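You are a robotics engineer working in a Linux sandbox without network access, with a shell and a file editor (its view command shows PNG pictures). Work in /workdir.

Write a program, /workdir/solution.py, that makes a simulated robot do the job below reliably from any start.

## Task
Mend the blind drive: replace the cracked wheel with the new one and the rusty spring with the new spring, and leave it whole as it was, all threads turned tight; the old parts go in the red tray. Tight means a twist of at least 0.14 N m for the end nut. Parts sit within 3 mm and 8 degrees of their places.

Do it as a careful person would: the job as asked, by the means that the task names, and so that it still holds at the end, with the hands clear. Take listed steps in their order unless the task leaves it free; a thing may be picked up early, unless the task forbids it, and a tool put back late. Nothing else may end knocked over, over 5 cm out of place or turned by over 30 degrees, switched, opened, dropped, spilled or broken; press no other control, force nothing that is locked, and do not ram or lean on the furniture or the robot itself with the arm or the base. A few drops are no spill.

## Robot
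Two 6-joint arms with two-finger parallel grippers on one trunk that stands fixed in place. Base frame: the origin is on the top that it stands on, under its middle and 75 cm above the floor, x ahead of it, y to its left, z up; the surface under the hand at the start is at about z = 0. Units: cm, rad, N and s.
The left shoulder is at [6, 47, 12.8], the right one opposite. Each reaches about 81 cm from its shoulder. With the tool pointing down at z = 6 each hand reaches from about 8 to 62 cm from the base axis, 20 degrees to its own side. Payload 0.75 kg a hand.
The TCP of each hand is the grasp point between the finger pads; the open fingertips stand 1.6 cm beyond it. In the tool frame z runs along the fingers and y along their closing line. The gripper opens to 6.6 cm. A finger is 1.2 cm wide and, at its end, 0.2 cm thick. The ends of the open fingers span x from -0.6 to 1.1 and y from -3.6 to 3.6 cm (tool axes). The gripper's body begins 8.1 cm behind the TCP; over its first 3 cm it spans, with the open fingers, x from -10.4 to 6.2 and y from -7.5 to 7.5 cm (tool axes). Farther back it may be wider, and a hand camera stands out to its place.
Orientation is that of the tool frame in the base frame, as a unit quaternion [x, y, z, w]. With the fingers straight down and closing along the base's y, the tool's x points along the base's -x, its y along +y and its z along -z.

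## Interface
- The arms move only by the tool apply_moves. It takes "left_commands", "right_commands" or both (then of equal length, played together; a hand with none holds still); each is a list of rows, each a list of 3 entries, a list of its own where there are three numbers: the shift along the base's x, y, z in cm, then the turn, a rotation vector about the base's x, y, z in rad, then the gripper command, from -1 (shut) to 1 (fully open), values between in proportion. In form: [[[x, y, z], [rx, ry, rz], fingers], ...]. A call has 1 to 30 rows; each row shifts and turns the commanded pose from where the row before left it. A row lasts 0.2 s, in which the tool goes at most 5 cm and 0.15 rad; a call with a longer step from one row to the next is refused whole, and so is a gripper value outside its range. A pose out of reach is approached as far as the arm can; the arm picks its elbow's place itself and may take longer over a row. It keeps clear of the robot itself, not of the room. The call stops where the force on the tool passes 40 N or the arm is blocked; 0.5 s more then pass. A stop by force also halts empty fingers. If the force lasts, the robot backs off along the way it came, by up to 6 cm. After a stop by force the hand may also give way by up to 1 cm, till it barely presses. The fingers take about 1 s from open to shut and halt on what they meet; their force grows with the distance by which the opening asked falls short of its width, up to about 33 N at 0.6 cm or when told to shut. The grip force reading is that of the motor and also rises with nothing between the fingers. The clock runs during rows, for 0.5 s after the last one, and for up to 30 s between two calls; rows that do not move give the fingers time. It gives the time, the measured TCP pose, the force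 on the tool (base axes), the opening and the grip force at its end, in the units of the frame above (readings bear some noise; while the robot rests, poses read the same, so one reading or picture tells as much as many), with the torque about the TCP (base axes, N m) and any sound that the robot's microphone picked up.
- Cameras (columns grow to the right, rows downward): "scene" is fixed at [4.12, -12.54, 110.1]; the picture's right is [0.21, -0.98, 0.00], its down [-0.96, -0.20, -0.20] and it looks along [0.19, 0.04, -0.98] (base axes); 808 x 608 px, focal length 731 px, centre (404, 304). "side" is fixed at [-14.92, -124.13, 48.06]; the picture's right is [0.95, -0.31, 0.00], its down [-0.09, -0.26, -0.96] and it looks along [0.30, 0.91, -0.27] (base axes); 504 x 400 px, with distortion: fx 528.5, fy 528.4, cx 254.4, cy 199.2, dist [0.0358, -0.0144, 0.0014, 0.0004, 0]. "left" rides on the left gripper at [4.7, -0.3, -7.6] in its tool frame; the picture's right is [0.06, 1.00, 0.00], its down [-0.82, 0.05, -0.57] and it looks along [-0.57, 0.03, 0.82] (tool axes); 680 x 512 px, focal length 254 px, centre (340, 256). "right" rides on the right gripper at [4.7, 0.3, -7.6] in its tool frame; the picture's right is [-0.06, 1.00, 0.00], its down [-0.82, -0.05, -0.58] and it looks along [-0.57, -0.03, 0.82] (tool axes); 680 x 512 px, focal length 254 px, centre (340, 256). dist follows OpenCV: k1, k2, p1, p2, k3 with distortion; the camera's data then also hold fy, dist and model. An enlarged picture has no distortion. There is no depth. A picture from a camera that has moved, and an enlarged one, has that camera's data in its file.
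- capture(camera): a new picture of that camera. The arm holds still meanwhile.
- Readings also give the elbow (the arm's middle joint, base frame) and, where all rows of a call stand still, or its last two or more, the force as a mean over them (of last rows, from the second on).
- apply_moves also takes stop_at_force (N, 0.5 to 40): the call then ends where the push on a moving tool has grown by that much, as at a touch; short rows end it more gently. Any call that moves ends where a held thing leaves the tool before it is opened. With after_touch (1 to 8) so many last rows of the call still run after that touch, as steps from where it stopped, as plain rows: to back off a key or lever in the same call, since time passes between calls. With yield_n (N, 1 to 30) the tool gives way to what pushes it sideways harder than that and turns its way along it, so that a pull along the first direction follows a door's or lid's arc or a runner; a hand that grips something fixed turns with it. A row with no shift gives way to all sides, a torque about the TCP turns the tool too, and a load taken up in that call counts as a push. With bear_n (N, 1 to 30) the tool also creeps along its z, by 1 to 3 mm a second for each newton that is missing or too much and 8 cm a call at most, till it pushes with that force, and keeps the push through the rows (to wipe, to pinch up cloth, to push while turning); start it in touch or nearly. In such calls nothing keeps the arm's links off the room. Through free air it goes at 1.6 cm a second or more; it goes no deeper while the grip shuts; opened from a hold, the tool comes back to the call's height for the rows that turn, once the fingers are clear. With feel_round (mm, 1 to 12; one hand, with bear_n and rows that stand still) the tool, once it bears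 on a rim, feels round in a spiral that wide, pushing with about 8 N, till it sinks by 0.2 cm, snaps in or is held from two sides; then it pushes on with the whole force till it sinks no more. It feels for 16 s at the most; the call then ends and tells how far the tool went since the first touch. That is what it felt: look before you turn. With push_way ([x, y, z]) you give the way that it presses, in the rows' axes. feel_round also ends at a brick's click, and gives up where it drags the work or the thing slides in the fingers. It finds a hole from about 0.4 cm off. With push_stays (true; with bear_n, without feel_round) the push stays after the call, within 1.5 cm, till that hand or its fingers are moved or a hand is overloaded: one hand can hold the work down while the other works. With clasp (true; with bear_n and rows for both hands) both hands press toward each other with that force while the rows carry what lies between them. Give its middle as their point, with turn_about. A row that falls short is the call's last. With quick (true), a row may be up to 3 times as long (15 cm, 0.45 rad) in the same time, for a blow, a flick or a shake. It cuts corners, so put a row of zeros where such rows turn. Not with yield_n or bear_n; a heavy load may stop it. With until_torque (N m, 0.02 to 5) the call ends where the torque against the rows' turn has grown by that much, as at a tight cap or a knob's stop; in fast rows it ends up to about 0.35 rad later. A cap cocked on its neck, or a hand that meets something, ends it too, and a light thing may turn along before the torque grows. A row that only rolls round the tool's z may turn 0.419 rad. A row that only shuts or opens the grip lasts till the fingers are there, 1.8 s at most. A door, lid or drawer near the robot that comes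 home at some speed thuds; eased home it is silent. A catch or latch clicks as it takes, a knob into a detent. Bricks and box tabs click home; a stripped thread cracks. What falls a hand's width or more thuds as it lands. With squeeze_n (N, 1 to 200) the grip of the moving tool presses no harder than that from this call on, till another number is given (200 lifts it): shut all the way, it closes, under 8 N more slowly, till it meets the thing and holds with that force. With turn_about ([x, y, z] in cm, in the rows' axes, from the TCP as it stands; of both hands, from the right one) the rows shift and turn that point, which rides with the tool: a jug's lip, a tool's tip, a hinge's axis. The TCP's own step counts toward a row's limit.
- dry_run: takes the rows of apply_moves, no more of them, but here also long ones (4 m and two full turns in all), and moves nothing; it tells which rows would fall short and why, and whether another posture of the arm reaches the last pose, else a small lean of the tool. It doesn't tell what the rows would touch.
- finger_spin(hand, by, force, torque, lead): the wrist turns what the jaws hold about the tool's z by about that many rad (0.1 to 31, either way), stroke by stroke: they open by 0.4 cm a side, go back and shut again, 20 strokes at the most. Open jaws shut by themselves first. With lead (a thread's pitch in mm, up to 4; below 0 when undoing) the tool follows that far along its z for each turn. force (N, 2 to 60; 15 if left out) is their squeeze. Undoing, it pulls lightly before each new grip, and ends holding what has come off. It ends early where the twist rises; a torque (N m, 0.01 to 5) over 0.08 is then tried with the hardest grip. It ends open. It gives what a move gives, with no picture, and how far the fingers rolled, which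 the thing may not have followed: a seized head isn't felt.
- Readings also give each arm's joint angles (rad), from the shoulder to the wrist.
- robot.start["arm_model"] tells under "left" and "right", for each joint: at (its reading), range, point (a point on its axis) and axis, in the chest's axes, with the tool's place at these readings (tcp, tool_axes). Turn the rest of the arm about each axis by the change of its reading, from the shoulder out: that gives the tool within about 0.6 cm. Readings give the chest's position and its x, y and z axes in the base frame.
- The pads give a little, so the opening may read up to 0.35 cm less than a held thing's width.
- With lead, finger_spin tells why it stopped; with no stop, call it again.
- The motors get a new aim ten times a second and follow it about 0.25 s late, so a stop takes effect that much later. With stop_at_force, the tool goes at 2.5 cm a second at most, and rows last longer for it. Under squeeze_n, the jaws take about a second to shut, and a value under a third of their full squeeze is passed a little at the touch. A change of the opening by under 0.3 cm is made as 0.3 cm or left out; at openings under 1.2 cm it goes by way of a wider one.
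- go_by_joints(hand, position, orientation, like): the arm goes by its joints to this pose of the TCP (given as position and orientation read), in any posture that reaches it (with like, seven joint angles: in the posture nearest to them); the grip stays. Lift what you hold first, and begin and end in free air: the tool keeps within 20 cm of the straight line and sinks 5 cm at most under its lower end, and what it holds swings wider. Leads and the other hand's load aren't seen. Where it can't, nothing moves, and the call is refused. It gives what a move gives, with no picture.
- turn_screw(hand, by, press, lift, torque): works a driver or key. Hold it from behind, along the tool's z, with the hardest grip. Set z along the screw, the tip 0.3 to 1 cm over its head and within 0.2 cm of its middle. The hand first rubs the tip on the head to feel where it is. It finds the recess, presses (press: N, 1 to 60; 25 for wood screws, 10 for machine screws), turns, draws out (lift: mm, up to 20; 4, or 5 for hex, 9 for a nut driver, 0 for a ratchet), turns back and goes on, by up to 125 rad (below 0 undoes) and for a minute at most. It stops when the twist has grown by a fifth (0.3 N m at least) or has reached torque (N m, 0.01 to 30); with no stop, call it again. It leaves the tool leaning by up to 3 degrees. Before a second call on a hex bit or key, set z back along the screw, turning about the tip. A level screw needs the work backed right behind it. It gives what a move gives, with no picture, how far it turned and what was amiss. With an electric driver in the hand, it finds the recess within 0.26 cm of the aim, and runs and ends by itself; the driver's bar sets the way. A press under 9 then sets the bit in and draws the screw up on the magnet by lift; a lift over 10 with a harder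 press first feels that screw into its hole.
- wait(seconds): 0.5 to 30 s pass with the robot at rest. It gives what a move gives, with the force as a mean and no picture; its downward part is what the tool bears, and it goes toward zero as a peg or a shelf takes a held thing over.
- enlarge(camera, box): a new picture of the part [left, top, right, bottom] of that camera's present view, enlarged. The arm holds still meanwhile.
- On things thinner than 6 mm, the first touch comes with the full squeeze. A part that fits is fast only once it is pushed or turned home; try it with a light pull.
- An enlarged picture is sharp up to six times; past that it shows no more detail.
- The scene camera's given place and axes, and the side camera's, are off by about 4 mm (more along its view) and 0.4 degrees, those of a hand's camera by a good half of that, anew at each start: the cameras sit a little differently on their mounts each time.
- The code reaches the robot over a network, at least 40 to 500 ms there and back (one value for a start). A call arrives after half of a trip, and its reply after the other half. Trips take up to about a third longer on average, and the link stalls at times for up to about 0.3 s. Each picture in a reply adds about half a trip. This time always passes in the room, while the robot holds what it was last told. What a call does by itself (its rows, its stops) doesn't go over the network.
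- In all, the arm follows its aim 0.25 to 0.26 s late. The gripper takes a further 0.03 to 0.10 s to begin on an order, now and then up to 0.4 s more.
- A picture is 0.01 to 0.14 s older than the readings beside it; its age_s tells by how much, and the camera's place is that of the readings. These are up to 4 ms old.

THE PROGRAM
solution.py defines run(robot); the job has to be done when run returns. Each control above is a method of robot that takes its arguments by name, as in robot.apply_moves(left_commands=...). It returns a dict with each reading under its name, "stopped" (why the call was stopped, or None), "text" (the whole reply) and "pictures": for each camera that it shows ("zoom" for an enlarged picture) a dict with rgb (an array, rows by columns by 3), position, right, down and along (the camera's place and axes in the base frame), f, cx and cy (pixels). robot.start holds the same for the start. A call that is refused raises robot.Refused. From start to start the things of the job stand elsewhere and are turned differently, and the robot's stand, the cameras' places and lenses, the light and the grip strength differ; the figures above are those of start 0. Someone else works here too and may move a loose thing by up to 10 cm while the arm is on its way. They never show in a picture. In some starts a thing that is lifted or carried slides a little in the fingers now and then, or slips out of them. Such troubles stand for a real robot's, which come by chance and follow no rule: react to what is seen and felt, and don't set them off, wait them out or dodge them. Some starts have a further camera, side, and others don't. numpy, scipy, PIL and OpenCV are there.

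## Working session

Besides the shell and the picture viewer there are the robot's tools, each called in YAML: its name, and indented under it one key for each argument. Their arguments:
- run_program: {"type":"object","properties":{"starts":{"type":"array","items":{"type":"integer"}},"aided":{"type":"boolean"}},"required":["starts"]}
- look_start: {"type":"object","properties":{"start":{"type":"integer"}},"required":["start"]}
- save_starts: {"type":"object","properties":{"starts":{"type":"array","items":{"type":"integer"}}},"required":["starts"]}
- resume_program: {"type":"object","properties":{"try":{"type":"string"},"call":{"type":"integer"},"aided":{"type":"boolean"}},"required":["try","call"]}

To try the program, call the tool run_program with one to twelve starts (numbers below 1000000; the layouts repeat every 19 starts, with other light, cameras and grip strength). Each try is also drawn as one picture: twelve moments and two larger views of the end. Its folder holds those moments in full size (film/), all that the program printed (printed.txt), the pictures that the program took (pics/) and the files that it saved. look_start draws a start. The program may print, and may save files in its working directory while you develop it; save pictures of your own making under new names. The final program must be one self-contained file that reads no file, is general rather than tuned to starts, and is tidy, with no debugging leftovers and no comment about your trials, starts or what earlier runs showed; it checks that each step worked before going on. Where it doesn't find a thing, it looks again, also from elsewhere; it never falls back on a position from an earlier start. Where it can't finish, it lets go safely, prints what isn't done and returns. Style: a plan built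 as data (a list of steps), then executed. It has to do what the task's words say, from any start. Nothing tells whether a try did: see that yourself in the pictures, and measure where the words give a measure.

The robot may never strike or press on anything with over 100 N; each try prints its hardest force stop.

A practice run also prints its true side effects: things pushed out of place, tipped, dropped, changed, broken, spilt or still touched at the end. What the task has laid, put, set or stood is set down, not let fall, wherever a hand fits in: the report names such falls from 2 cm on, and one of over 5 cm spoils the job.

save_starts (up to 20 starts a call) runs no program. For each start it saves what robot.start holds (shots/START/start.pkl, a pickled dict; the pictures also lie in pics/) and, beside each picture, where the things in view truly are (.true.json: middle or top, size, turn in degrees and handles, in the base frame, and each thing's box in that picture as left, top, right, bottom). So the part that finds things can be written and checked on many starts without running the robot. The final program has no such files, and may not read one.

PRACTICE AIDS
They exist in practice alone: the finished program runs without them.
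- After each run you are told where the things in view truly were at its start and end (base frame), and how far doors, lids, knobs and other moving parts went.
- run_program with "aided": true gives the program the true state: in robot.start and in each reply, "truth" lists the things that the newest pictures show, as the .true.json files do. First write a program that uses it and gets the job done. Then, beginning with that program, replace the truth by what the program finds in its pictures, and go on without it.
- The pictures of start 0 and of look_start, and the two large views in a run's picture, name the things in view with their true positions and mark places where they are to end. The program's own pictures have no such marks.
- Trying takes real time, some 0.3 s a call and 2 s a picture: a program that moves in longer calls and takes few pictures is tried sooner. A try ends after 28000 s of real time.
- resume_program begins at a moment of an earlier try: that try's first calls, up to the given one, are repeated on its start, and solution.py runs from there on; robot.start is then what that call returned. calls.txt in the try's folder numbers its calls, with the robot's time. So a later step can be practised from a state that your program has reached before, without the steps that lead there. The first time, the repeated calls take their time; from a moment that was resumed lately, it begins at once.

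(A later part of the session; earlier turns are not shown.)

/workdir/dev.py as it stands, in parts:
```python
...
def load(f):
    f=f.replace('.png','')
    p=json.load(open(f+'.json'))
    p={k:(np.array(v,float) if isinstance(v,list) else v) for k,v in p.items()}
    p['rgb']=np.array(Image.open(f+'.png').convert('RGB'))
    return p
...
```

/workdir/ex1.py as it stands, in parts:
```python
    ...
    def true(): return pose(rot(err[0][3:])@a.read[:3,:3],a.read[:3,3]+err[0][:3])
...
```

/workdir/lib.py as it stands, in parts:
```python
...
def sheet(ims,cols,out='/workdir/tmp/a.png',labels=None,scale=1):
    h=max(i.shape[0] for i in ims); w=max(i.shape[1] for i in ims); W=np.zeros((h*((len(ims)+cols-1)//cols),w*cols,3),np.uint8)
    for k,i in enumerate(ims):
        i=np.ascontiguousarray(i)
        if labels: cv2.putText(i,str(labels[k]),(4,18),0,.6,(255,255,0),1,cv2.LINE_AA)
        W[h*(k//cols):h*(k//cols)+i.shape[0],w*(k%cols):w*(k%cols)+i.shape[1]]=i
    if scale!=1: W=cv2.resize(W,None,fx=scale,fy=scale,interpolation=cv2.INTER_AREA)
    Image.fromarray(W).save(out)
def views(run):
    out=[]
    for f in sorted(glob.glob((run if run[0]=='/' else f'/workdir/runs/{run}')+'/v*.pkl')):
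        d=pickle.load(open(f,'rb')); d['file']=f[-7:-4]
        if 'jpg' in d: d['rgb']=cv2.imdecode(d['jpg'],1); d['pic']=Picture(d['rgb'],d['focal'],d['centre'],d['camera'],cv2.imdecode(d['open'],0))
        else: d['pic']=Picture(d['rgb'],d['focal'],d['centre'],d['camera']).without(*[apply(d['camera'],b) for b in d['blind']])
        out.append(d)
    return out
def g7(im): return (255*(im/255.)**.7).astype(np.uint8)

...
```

```bash
cd /workdir; for r in 101 224 264 327 184 122 244; do echo "--- $r"; awk '/===== cracked wheel pin/{f=1} /===== cracked wheel hand/{f=0} f' runs/019_start$r/trace.txt | grep -E "truth|roll|see guard" | python3 -c "
import sys,re
for l in sys.stdin:
    if 'truth' in l: print(l.split()[0],' '.join(p.strip() for p in l.split('truth')[1].split('|') if p.split()[0] in('guard','wheel')))
    else: print(l.rstrip()[:120])
" | head -$([ $r = 244 ] && echo 24 || echo 20); done
```

```text
--- 101
[188] guard [31.2, 6.5, 3.9] y-71 t0 wheel [31.2, 6.5, 4.7] y-71 t0
[195] l roll 0.12 to 0.108 went [ 0.3 -0.2 -0.3] twist 0.177 F [ 0.  0. 12.] open 2.63 False
[199] guard [31.2, 6.5, 3.9] y-66 t0 wheel [31.3, 6.5, 8.9] y-66 t0
[199]    see guard 0.87 97 [ 0.2 -0.1 -0.1  0.   0.  -0. ]
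[203] guard [31.2, 6.5, 3.9] y-66 t0 wheel [31.2, 6.6, 14.6] y-66 t0
--- 224
[195] guard [32.7, 4.5, 3.9] y-80 t0 wheel [32.7, 4.5, 4.7] y-80 t0
[202] l roll 0.12 to 0.127 went [ 0.  -0.2  0. ] twist 0.160 F [ 0.  1. 11.] open 2.66 False
[206] guard [32.7, 4.4, 3.9] y-72 t0 wheel [32.7, 4.4, 9.0] y-74 t0
[206]    see guard 0.88 98 [-0.4  0.2 -0.1 -0.  -0.  -0. ]
[210] guard [32.7, 4.4, 3.9] y-72 t0 wheel [32.8, 4.4, 14.8] y-74 t0
--- 264
[193] guard [26.4, 8.5, 3.9] y-93 t0 wheel [26.4, 8.5, 4.7] y-93 t0
[200] l roll 0.12 to 0.052 went [-0.  -0.2 -0.1] twist 0.119 F [-1.  2.  8.] open 2.7 False
[204] guard [26.4, 8.5, 3.9] y-88 t0 wheel [26.4, 8.5, 9.2] y-87 t0
[204]    see guard 0.94 110 [ 0.2 -0.2 -0.2  0.   0.  -0. ]
[208] guard [26.4, 8.5, 3.9] y-88 t0 wheel [26.5, 8.3, 14.9] y-87 t0
--- 327
[164] guard [25.7, -6.6, 3.9] y-108 t0 wheel [25.7, -6.5, 4.7] y-108 t0
[171] r roll 0.12 to 0.105 went [-0.1  0.1  0. ] twist 0.174 F [-0. -1. 12.] open 2.65 False
[175] guard [25.6, -6.6, 8.0] y-101 t0 wheel [25.7, -6.6, 8.9] y-101 t0
[175]    see guard 0.09 10 [ 0.2  0.   0.  -0.   0.  -0. ]
[194] guard [25.7, -6.6, 3.9] y-101 t0 wheel [25.7, -6.6, 4.7] y-101 t0
[196] guard [25.7, -6.6, 3.9] y-101 t0 wheel [25.7, -6.6, 4.7] y-101 t0
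[203] r roll 0.12 to 0.100 went [-0.   0.7  0. ] twist 0.152 F [-1. -2. 11.] open 2.63 False
[207] guard [25.7, -6.6, 3.9] y-92 t0 wheel [25.7, -6.6, 9.0] y-94 t0
[207]    see guard 0.94 103 [-0.3  0.1 -0.1 -0.  -0.   0. ]
[211] guard [25.7, -6.6, 3.9] y-92 t0 wheel [25.7, -6.6, 14.6] y-94 t0
--- 184
[197] guard [28.2, 2.5, 3.9] y-77 t0 wheel [28.2, 2.5, 4.7] y-77 t0
[204] l roll 0.12 to 0.090 went [-0.1 -0.2 -0. ] twist 0.219 F [ 1. -0. 12.] open 2.63 False
[208] guard [28.2, 2.6, 8.0] y-72 t0 wheel [28.2, 2.6, 8.9] y-72 t0
[208]    see guard 0.13 14 [ 0.2 -0.2  0.   0.   0.   0. ]
[227] guard [28.2, 2.6, 3.9] y-72 t0 wheel [28.2, 2.6, 4.7] y-72 t0
[229] guard [28.2, 2.6, 3.9] y-72 t0 wheel [28.2, 2.6, 4.7] y-72 t0
[236] l roll 0.12 to 0.085 went [-0.1 -0.5 -0.4] twist 0.138 F [ 0. -2. 11.] open 2.64 False
[240] guard [28.2, 2.5, 3.9] y-68 t0 wheel [28.2, 2.6, 9.1] y-70 t0
[240]    see guard 0.90 97 [-0.1  0.2 -0.1 -0.  -0.  -0. ]
[244] guard [28.2, 2.5, 3.9] y-68 t0 wheel [28.2, 2.6, 14.6] y-70 t1
--- 122
[196] guard [28.1, 5.6, 3.9] y-66 t0 wheel [28.1, 5.6, 4.7] y-66 t0
[203] l roll 0.12 to 0.084 went [ 0.1 -0.1 -0.2] twist 0.120 F [-1.  2.  6.] open 2.69 False
[207] guard [28.1, 5.6, 8.2] y-62 t1 wheel [28.1, 5.6, 9.0] y-62 t1
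[207]    see guard 0.13 14 [0.1 0.  0.  0.  0.  0. ]
[226] guard [28.1, 5.6, 3.9] y-60 t0 wheel [28.1, 5.6, 4.7] y-60 t0
[228] guard [28.1, 5.6, 3.9] y-60 t0 wheel [28.1, 5.6, 4.7] y-60 t0
[235] l roll 0.12 to 0.078 went [ 0.1 -0.4 -0.1] twist 0.139 F [-1.  0. 12.] open 2.7 False
[239] guard [28.1, 5.6, 8.2] y-54 t0 wheel [28.1, 5.6, 9.0] y-54 t0
[239]    see guard 0.08 9 [-0.  -0.2  0.   0.  -0.   0. ]
[258] guard [28.0, 5.6, 3.9] y-54 t0 wheel [28.0, 5.6, 4.7] y-54 t0
[260] guard [28.0, 5.6, 3.9] y-54 t0 wheel [28.0, 5.6, 4.7] y-54 t0
[267] l roll 0.12 to 0.082 went [ 0.  -0.3 -0. ] twist 0.137 F [ 0. -0. 10.] open 2.66 False
[271] guard [28.1, 5.5, 7.0] y-48 t4 wheel [28.1, 5.6, 9.1] y-47 t0
[271]    see guard 0.12 13 [ 0.2 -0.2  0.   0.   0.   0. ]
[290] guard [28.1, 5.6, 3.9] y-49 t0 wheel [28.1, 5.6, 4.7] y-47 t0
[292] guard [28.1, 5.6, 3.9] y-49 t0 wheel [28.1, 5.6, 4.7] y-47 t0
[299] l roll 0.12 to 0.073 went [ 0.1  0.  -0. ] twist 0.140 F [-1. -0.  9.] open 2.64 False
[303] guard [28.1, 5.5, 3.9] y-49 t0 wheel [28.1, 5.6, 9.2] y-39 t0
[303]    see guard 0.90 99 [ 0.2 -0.1 -0.1  0.   0.  -0. ]
[307] guard [28.1, 5.5, 3.9] y-49 t0 wheel [28.2, 5.5, 15.1] y-39 t0
--- 244
[190] guard [37.1, 15.8, 3.9] y-96 t0 wheel [37.1, 15.8, 4.7] y-96 t0
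[200] l roll 0.12 to 0.073 went [-0.  -0.1  0. ] twist 0.137 F [0. 0. 9.] open 2.65 False
[204] guard [37.1, 15.9, 8.2] y-89 t0 wheel [37.1, 15.9, 9.0] y-89 t0
[204]    see guard 0.10 11 [ 0.1 -0.2  0.   0.   0.  -0. ]
[223] guard [37.1, 15.9, 3.9] y-88 t0 wheel [37.1, 15.9, 4.7] y-88 t0
[225] guard [37.1, 15.9, 3.9] y-88 t0 wheel [37.1, 15.9, 4.7] y-88 t0
[232] l roll 0.12 to 0.081 went [ 0.4 -0.   0. ] twist 0.107 F [-1.  2.  9.] open 2.63 False
[236] guard [37.1, 15.9, 8.3] y-82 t0 wheel [37.1, 15.9, 9.1] y-82 t0
[236]    see guard 0.11 12 [ 0.1 -0.1  0.   0.   0.  -0. ]
[255] guard [37.1, 15.9, 3.9] y-82 t0 wheel [37.1, 15.9, 4.7] y-82 t0
[257] guard [37.1, 15.9, 3.9] y-82 t0 wheel [37.1, 15.9, 4.7] y-82 t0
[264] l roll 0.12 to 0.080 went [-0.  -0.2 -0.1] twist 0.179 F [-3.  3.  8.] open 2.68 False
[268] guard [37.1, 15.8, 8.1] y-77 t0 wheel [37.1, 15.8, 9.0] y-77 t0
[268]    see guard 0.14 15 [ 0.1 -0.1  0.   0.   0.  -0. ]
[287] guard [37.1, 15.8, 3.9] y-77 t0 wheel [37.1, 15.8, 4.7] y-77 t0
[289] guard [37.1, 15.8, 3.9] y-77 t0 wheel [37.1, 15.8, 4.7] y-77 t0
[297] l roll 0.12 to 0.075 went [0.2 0.2 0. ] twist 0.111 F [-3.  2.  5.] open 2.7 False
[301] guard [37.1, 15.8, 8.4] y-71 t0 wheel [37.1, 15.9, 9.2] y-71 t0
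[301]    see guard 0.13 14 [ 0. -0. -0.  0.  0. -0.]
[320] guard [37.1, 15.9, 3.9] y-71 t0 wheel [37.1, 15.9, 4.7] y-71 t0
[322] guard [37.1, 15.9, 3.9] y-71 t0 wheel [37.1, 15.9, 4.7] y-71 t0
[329] l roll 0.12 to 0.081 went [ 0.2 -0.2 -0.4] twist 0.127 F [-0. -1. 12.] open 2.7 False
[333] guard [37.2, 15.9, 8.3] y-66 t0 wheel [37.2, 15.9, 9.2] y-66 t0
[333]    see guard 0.12 13 [ 0.2 -0.2  0.   0.   0.  -0. ]
```

```bash
cd /workdir && echo 184; awk '/===== end nut hand -> table/{f=1} /===== brass collar pin/{f=0} f' runs/019_start184/trace.txt | cut -c1-260; echo 204;  grep -E "^\[(29[0-9]|30[0-9]|31[0-5])\]" runs/019_start204/trace.txt | cut -c1-260; echo 284; grep -E "^\[(27[0-9]|28[0-9]|29[0-9]|30[0-3])\]" runs/019_start284/trace.txt | cut -c1-260
```

```text
184
[79] ===== end nut hand -> table
[80]       truth block [28.2, 2.5, 5.8] y-77 t0 | guard [28.2, 2.5, 3.9] y-77 t0 | nwheel [14.3, 23.8, 1.9] y74 t0 | nspring [35.2, 19.4, 1.5] y-128 t0 | adapter [28.2, 2.5, 6.5] y-77 t0 | collar [28.2, 2.5, 8.8] y-77 t0 | nut [28.2, 2.4, 15.6] y5 t1 | wheel [
[80]    spot [21.2 16.4  0.6]
[82] l move [21.24 16.33  6.9 ]  miss [-2.  -1.   5.1 -0.5 -0.1 -0.7] F [ 1. -1.  2.] open 0.0
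[83] l fingers (0,) 0.0
[84] l fingers (4.0,) 4.0
[86] l move [21.05 16.27 16.5 ] touch miss [-0.   1.9  2.1 -0.6 -0.5  0. ] F [ 1. -0. -3.] open 4.0
[86] ===== end nut unknown -> table
[87] l move [27.75 43.72 21.  ]  miss [-0.1  2.5  0.9  0.  -0.8 -0.3] F [-2.  0. -2.] open 4.0
[88]       truth block [28.2, 2.5, 5.8] y-77 t0 | guard [28.2, 2.5, 3.9] y-77 t0 | nwheel [14.3, 23.8, 1.9] y74 t0 | nspring [35.2, 19.4, 1.5] y-128 t0 | adapter [28.2, 2.5, 6.5] y-77 t0 | collar [28.2, 2.5, 8.8] y-77 t0 | nut [20.9, 16.7, 1.3] y-159 t0 | whee
[89]       truth block [28.2, 2.5, 5.8] y-77 t0 | guard [28.2, 2.5, 3.9] y-77 t0 | nwheel [14.3, 23.8, 1.9] y74 t0 | nspring [35.2, 19.4, 1.5] y-128 t0 | adapter [28.2, 2.5, 6.5] y-77 t0 | collar [28.2, 2.5, 8.8] y-77 t0 | nut [20.9, 16.7, 1.3] y-159 t0 | whee
[89]    see end nut find_part 0.78 213 at [21.57 15.55  0.71] tilt [-4.4 -3.2] off [ 0.8  0.4  1.1  3.2 -4.3 -1.3]
[89]    see end nut find_part 0.81 242 at [21.73 15.7   0.66] tilt [-10.1  -8.8] off [ 2.4  2.   0.6 -1.9 -3.7 -1.4]
204
[290]       truth block [29.4, 0.2, 5.8] y-49 t0 | guard [29.4, 0.2, 3.9] y-33 t0 | nwheel [15.0, 20.9, 1.9] y161 t0 | nspring [35.9, 17.6, 1.5] y-128 t0 | adapter [36.3, 10.4, 2.4] y30 t0 | collar [19.5, -14.8, 1.1] y-29 t0 | nut [19.6, 14.6, 1.3] y-138 t0 | 
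[290]    see cracked wheel inspect 0.82 218 at [18.35  8.28  0.67] tilt [ 0.  -0.5] off [-1.  -0.9  0.2  0.5  0.   0. ]
[290]    see cracked wheel inspect 0.82 219 at [18.35  8.28  0.67] tilt [ 0.1 -0.5] off [ -1.   -0.9   0.2 -12.1   0.1  -0. ]
[291] r move [18.52  8.18  5.67]  miss [ 0.7  0.2 -1.6 -0.3 -0.3  0.1] F [-3. -7. -1.] open 4.16
[292] r move [18.52  8.18  4.62]  miss [ 1.2  2.   0.5  0.3 -0.   0. ] F [0. 2. 1.] open 4.16
[293] r move [18.52  8.18  4.02]  miss [-0.7  0.6  2.5 -0.1 -0.   0.2] F [1. 4. 1.] open 4.16
[294] r move [18.52  8.18  3.72]  miss [ 0.5 -1.1 -1.4 -0.   0.2  0.1] F [1. 2. 2.] open 4.16
[295] r move [18.52  8.18  3.72]  miss [ 0.5 -1.2 -2.5 -0.2  0.2  0.1] F [-2. -6.  1.] open 4.16
[296] r move [18.52  8.18  3.72]  miss [-0.4 -0.  -2.7 -0.1 -0.  -0.3] F [-1. -2. -0.] open 4.16
[297] r move [18.52  8.18  3.72]  miss [ 0.3  1.5 -0.3  0.3 -0.1 -0.2] F [1. 5. 0.] open 4.16
[298] r fingers (0,) 2.66
[299] r move [18.58  8.34  7.7 ]  miss [-0.9 -2.8 -7.3 -0.9  0.4 -0.3] F [-1. -2.  0.] open 0.0
[300] r fingers (0,) 0.0
[301] r fingers (4.0,) 4.0
[303] r move [17.98  6.23 16.5 ] touch miss [-0.2 -1.1 -9.5 -0.9  0.5 -0.4] F [ 1.  1. -2.] open 4.0
[303] ===== cracked wheel unknown -> tray
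[304] r move [ 27.74 -43.71  21.  ]  miss [-4.2  1.2  1.7  0.1 -0.7  0.1] F [-2. -0. -2.] open 4.0
[305]       truth block [29.4, 0.2, 5.8] y-49 t0 | guard [29.4, 0.2, 3.9] y-33 t0 | nwheel [15.0, 20.9, 1.9] y161 t0 | nspring [35.9, 17.6, 1.5] y-128 t0 | adapter [36.3, 10.4, 2.4] y30 t0 | collar [19.5, -14.8, 1.1] y-29 t0 | nut [19.6, 14.6, 1.3] y-138 t0 | 
[306]       truth block [29.4, 0.2, 5.8] y-49 t0 | guard [29.4, 0.2, 3.9] y-33 t0 | nwheel [15.0, 20.9, 1.9] y161 t0 | nspring [35.9, 17.6, 1.5] y-128 t0 | adapter [36.3, 10.4, 2.4] y30 t0 | collar [19.5, -14.8, 1.1] y-29 t0 | nut [19.6, 14.6, 1.3] y-138 t0 | 
[306]    see cracked wheel find_part 0.88 249 at [17.36  7.96  0.48] tilt [ 0.1 -0.2] off [-0.1 -0.  -0.9  0.2  0.1  0. ]
[306]    see cracked wheel find_part 0.88 248 at [17.36  7.95  0.51] tilt [ 0.1 -0.2] off [ -0.2  -0.1  -0.6 -10.7  -6.2  -0. ]
[306] ===== cracked wheel table -> tray
[307] r move [17.57  7.62  7.  ]  miss [ -4.    0.  -11.3  -0.7   0.3   0. ] F [0. 1. 2.] open 6.61
[308]       truth block [29.4, 0.2, 5.8] y-49 t0 | guard [29.4, 0.2, 3.9] y-33 t0 | nwheel [15.0, 20.9, 1.9] y161 t0 | nspring [35.9, 17.6, 1.5] y-128 t0 | adapter [36.3, 10.4, 2.4] y30 t0 | collar [19.5, -14.8, 1.1] y-29 t0 | nut [19.6, 14.6, 1.3] y-138 t0 | 
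[308]    see cracked wheel inspect 0.83 215 at [18.18  7.84  0.64] tilt [-0.  -0.6] off [ 8.  -1.2  0.7  0.6 -0.   0. ]
[308]    see cracked wheel inspect 0.83 216 at [18.18  7.84  0.64] tilt [ 0.  -0.6] off [  8.   -1.2   0.7 -10.3  -6.3   0. ]
[309] r move [18.35  7.74  5.64]  miss [ 3.  -0.1  1.5 -0.1 -0.3 -0.6] F [-3. -8.  0.] open 4.28
[310] r move [18.35  7.74  4.59]  miss [ 1.5 -0.7 -2.3 -0.2 -0.  -0.1] F [-1. -2.  1.] open 4.28
[311] r move [18.35  7.74  3.99]  miss [ 1.1  0.5  0.3 -0.1 -0.  -0.1] F [1. 1. 1.] open 4.28
[312] r move [18.35  7.74  3.69]  miss [ 0.9 -0.7 -1.5 -0.1 -0.1  0.4] F [1. 4. 0.] open 4.28
[313] r move [18.35  7.74  3.69]  miss [-0.1  0.  -1.1  0.1  0.3 -0. ] F [ 1.  1. -1.] open 4.28
[314] r fingers (0,) 2.66
[315] r move [18.4   7.94  7.7 ]  miss [-1.4 -0.  -8.  -0.9  0.1 -0. ] F [ 0.  1. -3.] open 2.66
[315] ===== cracked wheel hand -> tray
284
[270]       truth block [28.2, 4.2, 5.8] y-75 t0 | guard [28.2, 4.2, 7.4] y-62 t0 | nwheel [17.6, 27.4, 1.8] y-15 t13 | nspring [38.2, 9.1, 1.5] y-161 t0 | adapter [37.1, 15.6, 2.4] y-63 t0 | collar [22.7, 22.9, 1.1] y-61 t0 | nut [24.3, 16.9, 1.3] y165 t0 | w
[270]    see guard 0.21 22 [-0.1  0.3 -0.  -0.  -0.  -0. ]
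[271] l move [28.15  4.48 10.23] touch miss [-0.3 -0.9  1.3 -0.5 -0.1 -0.1] F [-2.  2.  3.] open 2.7
[272] l move [28.15  4.48  9.83] touch miss [-0.5 -0.1 -1.8 -0.4 -0.3 -0. ] F [ 0. -1.  2.] open 2.7
[273] l move [28.15  4.48  9.42] touch miss [-0.6 -0.2 -2.1 -0.   0.  -0. ] F [-2.  4. -1.] open 2.7
[274] l move [28.15  4.48  9.02] touch miss [-1.  -0.  -1.6 -0.   0.  -0. ] F [-1.  0.  0.] open 2.7
[275] l move [28.15  4.48  8.61] touch miss [-0.2 -0.5 -0.2 -0.   0.  -0. ] F [-0. -1.  1.] open 2.7
[276] l move [28.15  4.48  8.21] touch miss [-0.5 -0.2 -0.2 -0.2 -0.  -0. ] F [-0. -1.  1.] open 2.7
[277] l move [28.15  4.48  7.8 ] touch miss [-0.5 -0.2 -1.3 -0.   0.  -0. ] F [-0. -0.  0.] open 2.7
[278] l move [28.15  4.48  7.4 ] touch miss [-0.5  0.   0.1 -0.2 -0.  -0. ] F [ 1. -0.  0.] open 2.7
[279] l move [28.15  4.48  6.99] touch miss [-0.3 -0.4  1.1 -0.2 -0.  -0. ] F [1. 1. 6.] open 2.7
[280] l move [28.15  4.48  6.59] touch miss [-0.3 -0.4  5.  -0.4 -0.3  0. ] F [-0.  1. 11.] open 2.7
[281] l move [28.24  4.48  7.49] touch miss [-1.5 -0.2 -2.9 -0.2 -0.  -0. ] F [-2.  4. -1.] open 2.7
[282] l move [28.24  4.48  6.84] touch miss [-1.2 -0.6  2.7 -0.2 -0.  -0.2] F [-2.  2.  6.] open 2.7
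[283] l move [28.24  4.48  6.47] touch miss [-1.2 -0.8  5.8 -0.6 -0.1 -0. ] F [-1.  1. 12.] open 2.7
[284] l move [28.07  4.53  7.45] touch miss [ 0.  -0.8 -1.2 -0.4 -0.2  0. ] F [ 1. -1. -3.] open 2.7
[285] l move [28.07  4.53  6.94] touch miss [ 0.2 -0.9  1.  -0.4 -0.3 -0. ] F [-1.  2.  4.] open 2.7
[286] l move [28.07  4.53  6.55] touch miss [ 0.2 -0.9  4.8 -0.5 -0.2 -0. ] F [ 0.  0. 12.] open 2.7
[287] l move [28.17  4.39  7.43] touch miss [-0.5  0.4 -2.4  0.1  0.1 -0.3] F [-3.  4. -1.] open 2.7
[288] l move [28.17  4.39  6.82] touch miss [-0.5  0.3  2.1  0.   0.2 -0. ] F [-1. -0.  8.] open 2.7
[289] l move [28.17  4.39  6.46] touch miss [-0.4  0.1  5.6 -0.3 -0.1 -0. ] F [-0.  1. 13.] open 2.7
[290] l move [28.18  4.56  7.42] touch miss [-0.7 -1.1 -1.1 -0.5 -0.1 -0. ] F [ 0. -2. -4.] open 2.7
[291] l move [28.18  4.56  6.92] touch miss [-0.9 -1.   1.  -0.6 -0.3  0. ] F [-0. -0.  1.] open 2.7
[292] l move [28.18  4.56  6.54] touch miss [-0.8 -1.   4.9 -0.5 -0.2 -0. ] F [-3.  6.  3.] open 2.7
[293] l move [28.18  4.56  6.15] touch miss [-0.8 -1.1  8.7 -1.  -0.4 -0. ] F [-3.  4. 12.] open 2.7
[294] l move [28.07  4.43  7.42] touch miss [ 0.2  0.1 -2.  -0.3 -0.2  0.2] F [-1.  4. -2.] open 2.7
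[295] l move [28.07  4.43  6.85] touch miss [ 0.4 -0.5  1.7 -0.2 -0.1 -0.2] F [-3.  6.  2.] open 2.7
[296] l move [28.07  4.43  6.48] touch miss [ 0.3 -0.6  5.1 -0.5 -0.4 -0.1] F [-0. -0. 13.] open 2.7
[297] l fingers (0,) 2.7
[298] l move [28.1   4.36 16.5 ] touch miss [-0.3 -0.7 -1.2 -0.2  0.1 -0. ] F [-0.  0. -3.] open 1.09
[299] l fingers (0,) 0.0
[300] l fingers (4.0,) 4.0
[300] ===== cracked wheel likely pin -> tray
[302] l move [28.16  4.47 14.11]  miss [ 0.6 -2.7 -1.7 -0.2 -0.2 -0.6] F [-0. -0.  1.] open 6.59
[303]       truth block [28.2, 4.2, 5.8] y-75 t0 | guard [28.2, 4.2, 3.9] y-64 t0 | nwheel [17.6, 27.4, 1.8] y-15 t13 | nspring [38.2, 9.0, 1.5] y-161 t0 | adapter [37.1, 15.6, 2.4] y-63 t0 | collar [22.7, 22.9, 1.1] y-61 t0 | nut [24.3, 16.9, 1.3] y165 t0 | w
[303]    see block 0.95 401 at [28.18  4.45  0.64] tilt [-0.  0.] off [ 0.1 -0.1  0.4 -0.  -0.  -0. ]
[303]    see cracked wheel see_on_pin 0.77 174 at [28.18  4.43  3.39] tilt [0.1 1.3] off [ 0.  -0.2 -0.1 -1.3  0.1  0. ]
[303] ===== cracked wheel pin -> tray
```

```bash
cd /workdir && cat > tmp/g2.py <<'E'
import sys; sys.path.insert(0,'/workdir')
from lib import *
V=[v for v in views('019_start101') if v['tag']=='block' and 200<v['call']<262]
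print([(v['call'],v['rgb'].shape) for v in V])
ims=[g7(v['rgb']) for v in V[:4]]
sheet(ims,2,labels=[v['call'] for v in V],scale=1.2)
E
python3 tmp/g2.py; for f in runs/01[2-5]*/trace.txt; do echo $f $(grep "see guard" $f | awk '{print $4}' | tr '\n' ' '); done; grep -n "def leave_guard" -A14 old/src_014/g_work.py; python3 - <<'E'
import json
for t in json.load(open('/workdir/shots/0/pics/000_scene.true.json'))['things']:
    if any(k in t['name'] for k in('guard','wheel','adapter')): print(t)
E
```

```text
[(203, (512, 680, 3)), (248, (512, 680, 3)), (251, (512, 680, 3))]
runs/012_start4/trace.txt
runs/013_start19/trace.txt 0.21 0.15 0.12 0.15 0.86
runs/013_start22/trace.txt
runs/014_start2/trace.txt 0.81
runs/014_start22/trace.txt 0.93
runs/015_start20/trace.txt
runs/015_start26/trace.txt
runs/015_start38/trace.txt
runs/015_start47/trace.txt
189:    def leave_guard(self, arm):
190-        """Raise the held wheel out of the chain guard. If that clings, twist it off just above its place."""
191-        arm.move(self.on_axis(arm, WHEEL.seat + 1.6), pace=0.04, free=False)
192-        for _ in range(4):
193-            self.slide_to(arm, WHEEL.seat + 4.5, 2)
194-            if self.see_guard(arm):
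195-                return
196-            self.slide_to(arm, WHEEL.seat + 1.5, 2)
197-            for twist in (1, -1.8, 0.8):
198-                arm.roll(twist)
199-        self.lower_to_seat(arm)
200-        raise Trouble('the chain guard comes up with it')
201-
202-    def take_off_pin(self, arm, part):
203-        if part.shape is NUT:
{'name': 'chain guard', 'centre': [37.3, 15.5, 3.9], 'size': [5.7, 5.7, 1.5], 'yaw': -89.0, 'tilt': 0, 'foot_top_z': [3.1, 4.6], 'box': [244, 182, 283, 220]}
{'name': 'new wheel', 'centre': [13.9, 19.0, 1.8], 'size': [4.8, 4.8, 2.6], 'yaw': -159.0, 'tilt': 14, 'foot_top_z': [-0.2, 3.8], 'box': [189, 330, 223, 363]}
{'name': 'tube adapter', 'centre': [37.3, 15.5, 6.5], 'size': [3.6, 3.6, 3.6], 'yaw': -89.0, 'tilt': 0, 'foot_top_z': [4.8, 8.3], 'box': [246, 181, 275, 210]}
{'name': 'cracked wheel', 'centre': [37.3, 15.5, 4.7], 'size': [4.8, 4.8, 2.6], 'yaw': -89.0, 'tilt': 0, 'foot_top_z': [3.4, 6.0], 'box': [247, 186, 280, 215]}
```

View /workdir/tmp/a.png

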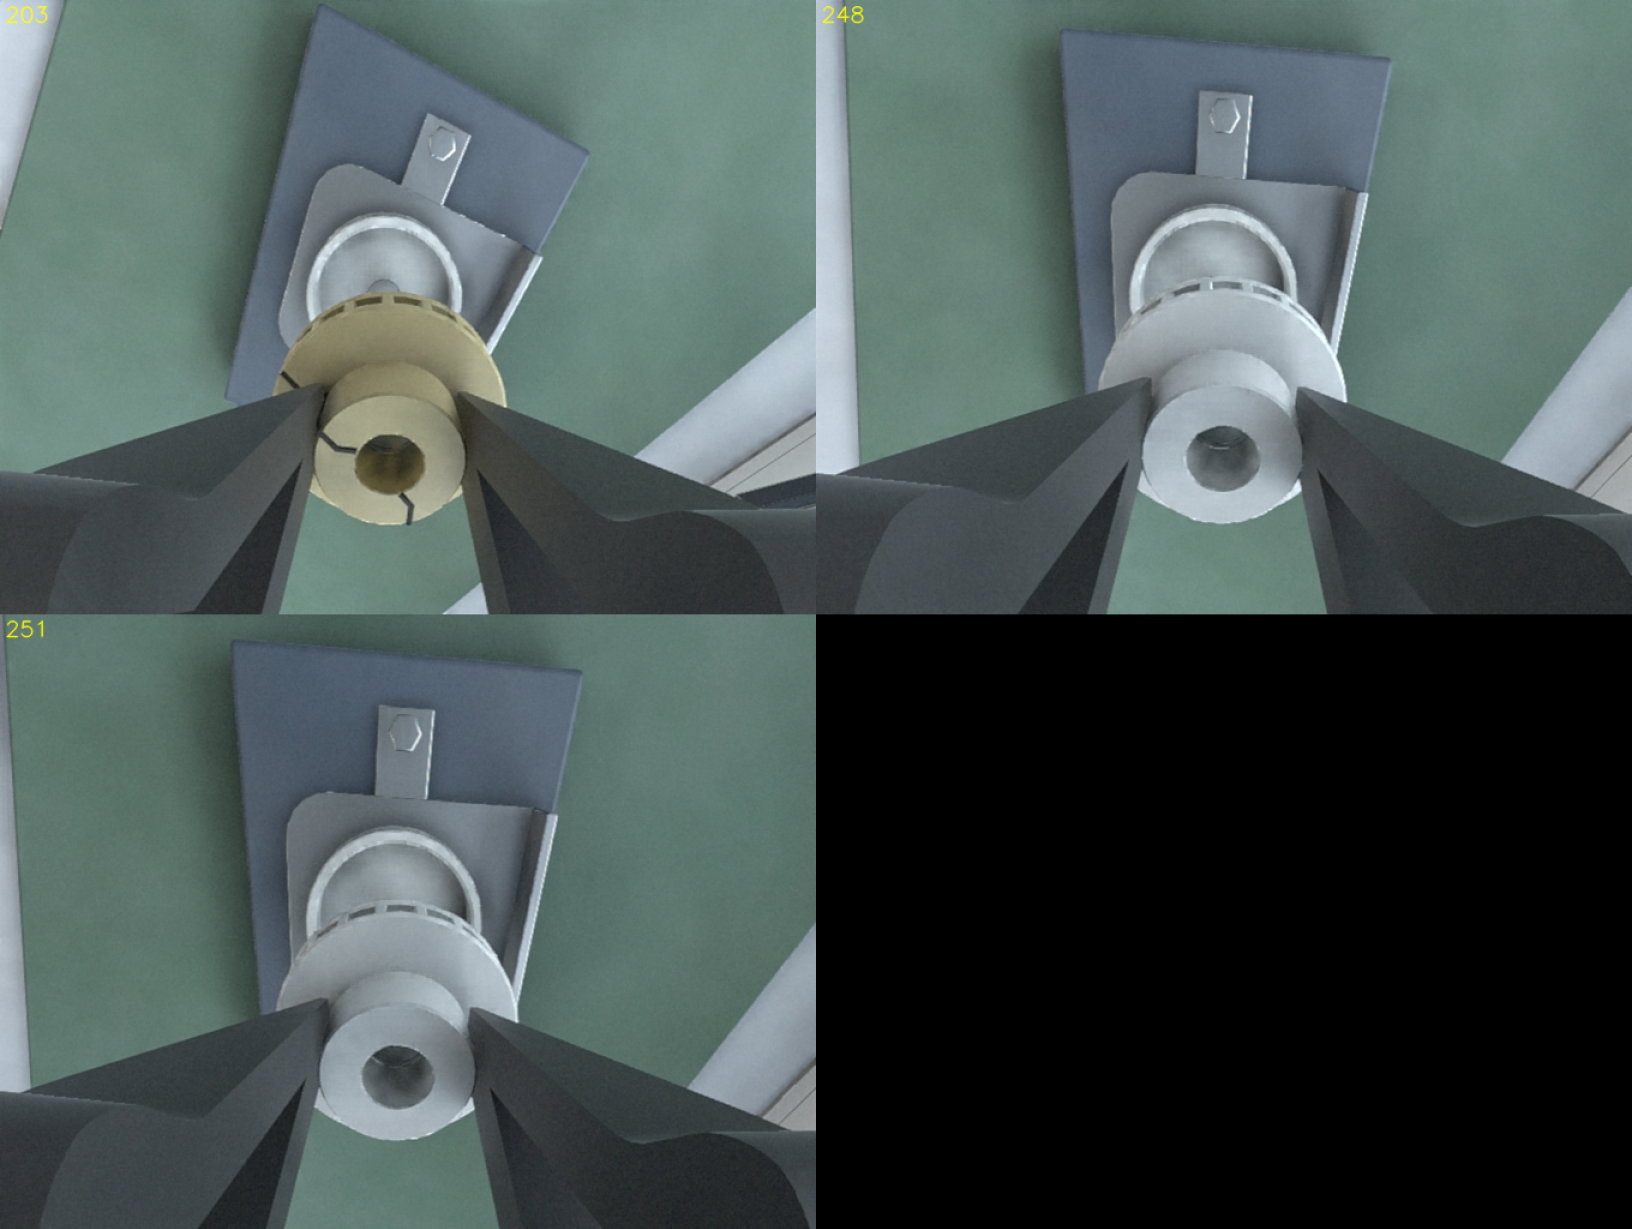

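```bash
cd /workdir; ls; wc -l src/*.py; cat src/g_work.py
```

```text
arm.py
blk.py
build.py
dev.py
devkit.py
ed.py
ex1.py
ex2.py
ex3.py
ex4.py
ex5.py
ex6.py
ex7.py
ex8.py
ex9.py
fake.py
fake0.py
kin.py
lib.py
mont.py
old
pics
runs
shots
show.py
solution.py
src
start0
tmp
vis.py
  139 src/a_geo.py
  215 src/b_vis.py
   84 src/c_block.py
   81 src/d_parts.py
  277 src/e_arm.py
  314 src/f_bench.py
  285 src/g_work.py
   31 src/h_plan.py
 1426 total
# ---------------------------------------------------------------- handling the parts

SQUEEZE, FULL_SQUEEZE = 20, 200     # N
PITCH = 0.125
STROKE = 5.6
LEAD = PITCH * STROKE / (2 * np.pi)
FIRM_TWIST, LEAST_TWIST = 0.36, 0.29        # N m as read, with the wrist's own friction
TRAY_SLOTS = {SPRING: 3.3, WHEEL: -2.3}
SIDE_STEPS = [np.zeros(2), *arc(0.09, 0, sweep=4 * np.pi, count=5)[:, :2]]


class Fitter(Bench):
    def carry_out(self, part, goal):
        """Get a part from wherever it is to a goal, taking stock and going on after each trouble."""
        troubles, shaken = 0, False
        for _ in range(40):
            try:
                if shaken:
                    self.recover()
                    shaken = False
                if part.reached(goal):
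                    return
                if troubles == 8:
                    break
                self.advance(part, goal)
            except (Trouble, self.robot.Refused) as trouble:
                print(f'{part.name}: {trouble}')
                troubles, shaken = min(troubles + 1, 8), True
        raise Trouble(f'gave up on the {part.name}')

    def advance(self, part, goal):
        """Do the next thing that brings a part nearer to its goal."""
        if self.block is None:
            return self.find_block()
        if not self.tray_known:
            return self.find_tray()
        if part.place == 'unknown':
            return self.find_part(part)
        at_pin = self.nearest_arm(self.block)
        if part.place == 'likely pin':
            return self.check_pin(at_pin, part)
        if part.place == 'pin':
            return self.fasten(at_pin, part) if goal == 'tight' else self.take_off_pin(at_pin, part)
        holder = next((arm for arm in self.arms if arm.load is part), None)
        last = {'table': holder, 'tray': self.nearest_arm(self.tray)}.get(goal, at_pin)
        if holder is None:
            reaches = last.spare(part.pose[:3, 3] + WRIST + [0, 0, 6]) > -LEAN_GAIN
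            return self.pick_up(last if reaches else self.nearest_arm(part.pose), part)
        self.use(holder)
        if holder is last and goal == 'tray':
            return self.put_in_tray(holder)
        if holder is last and goal != 'table' and not part.offered and lean_of(part.pose) < 0.25:
            return self.put_on_pin(holder)
        self.bad_spots.append(self.free_spot(part, holder, last))
        self.set_down(holder, shift(*self.bad_spots[-1]))
        self.bad_spots.pop()

    def recover(self):
        """Take stock of what the hands hold, and raise them."""
        for arm in self.active:
            if arm.load:
                arm.set_fingers(0)
            if arm.load and not self.holds(arm, arm.load):
                over_pin = self.block is not None and norm((arm.hand - self.block)[:2, 3]) < 2
                self.release(arm, 'likely pin' if over_pin else 'unknown', shift(z=arm.load.shape.landing))
            elif not arm.load:
                arm.set_fingers(np.clip(arm.opening + 1.2, 3, FULL_OPENING))
            if arm.hand[2, 3] < CRUISE - 0.5:
                arm.move(arm.raised(arm.hand, CRUISE), pace=1, free=False)

    def stand_back(self):
        """Set down anything still held, and take both hands home."""
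        for part in self.at('hand'):
            self.carry_out(part, 'table')
        self.recover()
        self.send_home()

    # ------------------------------------------------------------ gripping and letting go

    @staticmethod
    def holds(arm, part):
        return abs(arm.opening - part.shape.width) < 0.35

    def check_hold(self, arm):
        if not self.holds(arm, arm.load):
            raise Trouble('it is not in the fingers')

    def grip(self, arm, part, hand, heights, squeeze=SQUEEZE):
        """Come down round a part and shut the fingers on it."""
        arm.asked = part.shape.width + 1.4
        arm.approach(hand, heights)
        arm.set_fingers(0, squeeze_n=squeeze)
        if not self.holds(arm, part):
            raise Trouble('the fingers missed it')

    @staticmethod
    def take_up(arm, part, where):
        """Count a gripped part as held; the fingers have centred it."""
        part.place, part.pose, part.offered, arm.load = 'hand', inv(arm.hand) @ where, False, part
        part.pose[1, 3] = 0

    @staticmethod
    def release(arm, place, where):
        part, arm.load = arm.load, None
        part.place, part.pose = place, where
        arm.set_fingers(part.shape.width + 1.3)

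    # ------------------------------------------------------------ table and tray

    def pick_up(self, arm, part):
        if not self.inspect(arm, part):
            raise Trouble('it is not where it was')
        above = part.shape.height - part.shape.tip + 0.7
        self.grip(arm, part, self.hand_for(arm, part, part.pose), (above, 0.9, 0.3, 0))
        self.take_up(arm, part, part.pose)
        arm.move(shift(z=4) @ arm.hand, pace=1.5)
        self.check_hold(arm)

    def set_down(self, arm, frame):
        part = arm.load
        hand = self.hand_for(arm, part, frame)
        arm.travel(shift(z=4.5) @ hand)
        arm.move(shift(z=1) @ hand, pace=0.8)
        self.check_hold(arm)
        if not arm.touch_down(shift(z=0.1) @ hand, MAT + 0.6):
            raise Trouble('it met no ground')
        self.release(arm, 'table', arm.hand @ part.pose)
        arm.move(shift(z=part.shape.height - part.shape.tip + 1) @ arm.hand, pace=1)
        if not self.inspect(arm, part):
            raise Trouble('it is not where it was set down')

    def put_in_tray(self, arm):
        arm.travel(arm.raised(arm.facing(self.tray[:3, 3]) @ shift(x=-2), CRUISE + 4.5))
        self.check_hold(arm)
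        if not self.note_tray(arm.look_past_load()):
            raise Trouble('the tray is not where it was')
        self.set_down(arm, self.tray @ shift(TRAY_SLOTS[arm.load.shape], 0, TRAY_FLOOR))

    # ------------------------------------------------------------ the pin

    def over_pin(self, arm, height, roll=0.0):
        return arm.facing(self.block[:3, 3] + [0, 0, height], roll)

    def look_down_pin(self, arm, part, roll, rises=(0,)):
        """Stand over the pin with open fingers and measure the part on top of the stack, if it is there."""
        self.use(arm)
        arm.asked = FULL_OPENING
        arm.travel(self.over_pin(arm, PIN_TOP + FINGER_END + 1.6, roll))
        return self.see_on_pin(arm, part, rises)

    def check_pin(self, arm, part):
        """Look, if need be from two sides, whether a part is on the pin."""
        roll = arm.joints[5]
        if not (self.look_down_pin(arm, part, roll)
                or self.look_down_pin(arm, part, roll - np.copysign(1.6, roll), (-0.7, -0.35, 0, 0.4, 0.8, 1.2))):
            part.place = 'unknown'
            raise Trouble('it is not on the pin')

    def on_block(self, arm):
        """The held part's pose in the block's frame."""
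        return inv(self.block) @ arm.hand @ arm.load.pose

    def on_axis(self, arm, height, aside=(0, 0)):
        """The hand pose that has the held part on the pin's axis at a height, turned as it is now."""
        return self.block @ pose(upright(self.on_block(arm))[:3, :3], (*aside, height)) @ inv(arm.load.pose)

    def slide_to(self, arm, height, stage, aside=(0, 0)):
        """Slide the held part along the pin in stages of about so many cm. Tells whether nothing held it up."""
        start = self.on_block(arm)[2, 3]
        for level in np.linspace(start, height, int(abs(height - start) / stage) + 2)[1:]:
            arm.move(self.on_axis(arm, level, aside), pace=max(0.4 * stage, 0.4), free=False)
            self.check_hold(arm)
            if self.on_block(arm)[2, 3] > level + (0.35 if arm.upthrust > 5 else 0.7):
                return False
        return True

    def lower_to_seat(self, arm):
        """Slide the held part down till it rests on its seat, and let go. Where it catches, try a little aside."""
        shape = arm.load.shape
        for number, aside in enumerate(SIDE_STEPS):
            if number:
                arm.move(self.on_axis(arm, self.on_block(arm)[2, 3] + 0.4, aside), pace=0.4, free=False)
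            if self.slide_to(arm, shape.landing - 1, 0.42, aside):
                raise Trouble('it met no seat')
            height = self.on_block(arm)[2, 3]
            if height < shape.landing + (0.9 if shape.coiled else 0.4):
                arm.ease()
                self.release(arm, 'likely pin', self.on_block(arm))
                return arm.move(arm.raised(arm.hand, MAT + PIN_TOP + FINGER_END + 1), pace=1.5)
            if height > (PIN_TOP + PIN_STEP) / 2 and shape is not NUT:
                break
        raise Trouble('it caught on the pin')

    def leave_guard(self, arm):
        """Twist the held wheel loose from the chain guard and raise it. If the guard comes too, put both back."""
        arm.move(shift(z=-0.4) @ arm.hand, pace=0.4, free=False)
        arm.roll(0.12)
        arm.move(self.on_axis(arm, WHEEL.seat + 1.8), pace=0.1, free=False)
        self.slide_to(arm, WHEEL.seat + 4.5, 2)
        if not self.see_guard(arm):
            self.lower_to_seat(arm)
            raise Trouble('the chain guard comes up with it')

    def take_off_pin(self, arm, part):
        if part.shape is NUT:
            self.unscrew(arm, part)
        else:
            if not self.look_down_pin(arm, part, 0):
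                raise Trouble('it is not seen on the pin')
            height = max(part.shape.seat, part.pose[2, 3] - 0.15)
            self.grip(arm, part, self.over_pin(arm, height + part.shape.hold), (2.2, 1, 0.3, 0))
            self.take_up(arm, part, self.block @ shift(z=height))
        if part.shape is WHEEL:
            self.leave_guard(arm)
        self.slide_to(arm, CRUISE - MAT - part.shape.hold, 2)
        self.calibration.doubt_block(0.15, 0.01)
        self.see_in_hand(arm)

    def put_on_pin(self, arm):
        part = arm.load
        part.offered = True
        arm.travel(self.hand_for(arm, part, self.block @ shift(z=CRUISE - MAT - part.shape.hold)))
        self.check_hold(arm)
        self.see_in_hand(arm)
        for height in (1.3, 0.7):
            arm.move(self.on_axis(arm, PIN_TOP + height), pace=0.8)
        self.see_in_hand(arm)
        arm.approach(self.on_axis(arm, PIN_TOP), (0.5, 0.3, 0.2))
        self.lower_to_seat(arm)

    # ------------------------------------------------------------ the nut

    def grip_nut(self, arm, nut, roll, first):
        """Centre the hand on the pin with the wrist rolled this far, and shut it on the nut."""
        if first:
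            seen = self.look_down_pin(arm, nut, roll, NUT.seat - nut.pose[2, 3] + NUT.run * np.array([0, 0.5, 1]))
        else:
            arm.set_fingers(NUT.width + 1.4)
            arm.roll(roll - arm.joints[5])
            seen = self.see_on_pin(arm, nut)
        if not seen:
            raise Trouble('it is not seen on the pin')
        hand = self.over_pin(arm, nut.pose[2, 3] + NUT.hold + 0.05, roll)
        self.grip(arm, nut, hand, (1.6, 0.7, 0.2, 0) if first else (0,), FULL_SQUEEZE)

    def unscrew(self, arm, nut):
        """Turn the nut stroke by stroke till it follows a light pull."""
        for stroke in range(12):
            self.grip_nut(arm, nut, -STROKE / 2, stroke == 0)
            arm.move(shift(z=0.06) @ arm.hand, free=False)
            if stroke == 0:
                arm.roll(0.6, turn_a_row=0.06)
            arm.roll(STROKE / 2 - arm.joints[5], LEAD)
            nut.pose = shift(z=LEAD) @ nut.pose
            if nut.pose[2, 3] > NUT.landing - 0.24:
                low = arm.hand
                arm.move(shift(z=0.3) @ low, free=False)
                rise = arm.hand[2, 3] - low[2, 3]
                if rise > 0.14:
                    return self.take_up(arm, nut, shift(z=rise) @ self.block @ nut.pose)
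                arm.move(shift(z=-0.03) @ low, free=False)
        raise Trouble('it does not come off its thread')

    def fasten(self, arm, nut):
        """Run the nut down stroke by stroke till its twist rises at its seat, and tighten it."""
        for stroke in range(14):
            self.grip_nut(arm, nut, STROKE / 2, stroke == 0)
            arm.move(shift(z=-0.08) @ arm.hand, free=False)
            pace = 0.08 if nut.pose[2, 3] < NUT.seat + 0.2 else 0.25
            stopped = arm.roll(-STROKE / 2 - arm.joints[5], -LEAD, pace, until_torque=0.08)
            nut.pose = shift(z=LEAD * (arm.joints[5] / STROKE - 0.5)) @ nut.pose
            if stopped and nut.pose[2, 3] < NUT.seat + 0.25 and self.tighten(arm, nut):
                nut.tight = True
                return self.recover()
        raise Trouble('it does not run down its thread')

    def tighten(self, arm, nut):
        """Turn the nut on in small steps till it bears a firm twist. Tells whether it is tight."""
        self.grip_nut(arm, nut, 0.5, False)
        twists = []
        while len(twists) < 40 and max(twists, default=0) < FIRM_TWIST:
            arm.roll(-0.022)
            twists.append(-arm.twist)
        arm.ease()
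        return max(twists) > LEAST_TWIST
```

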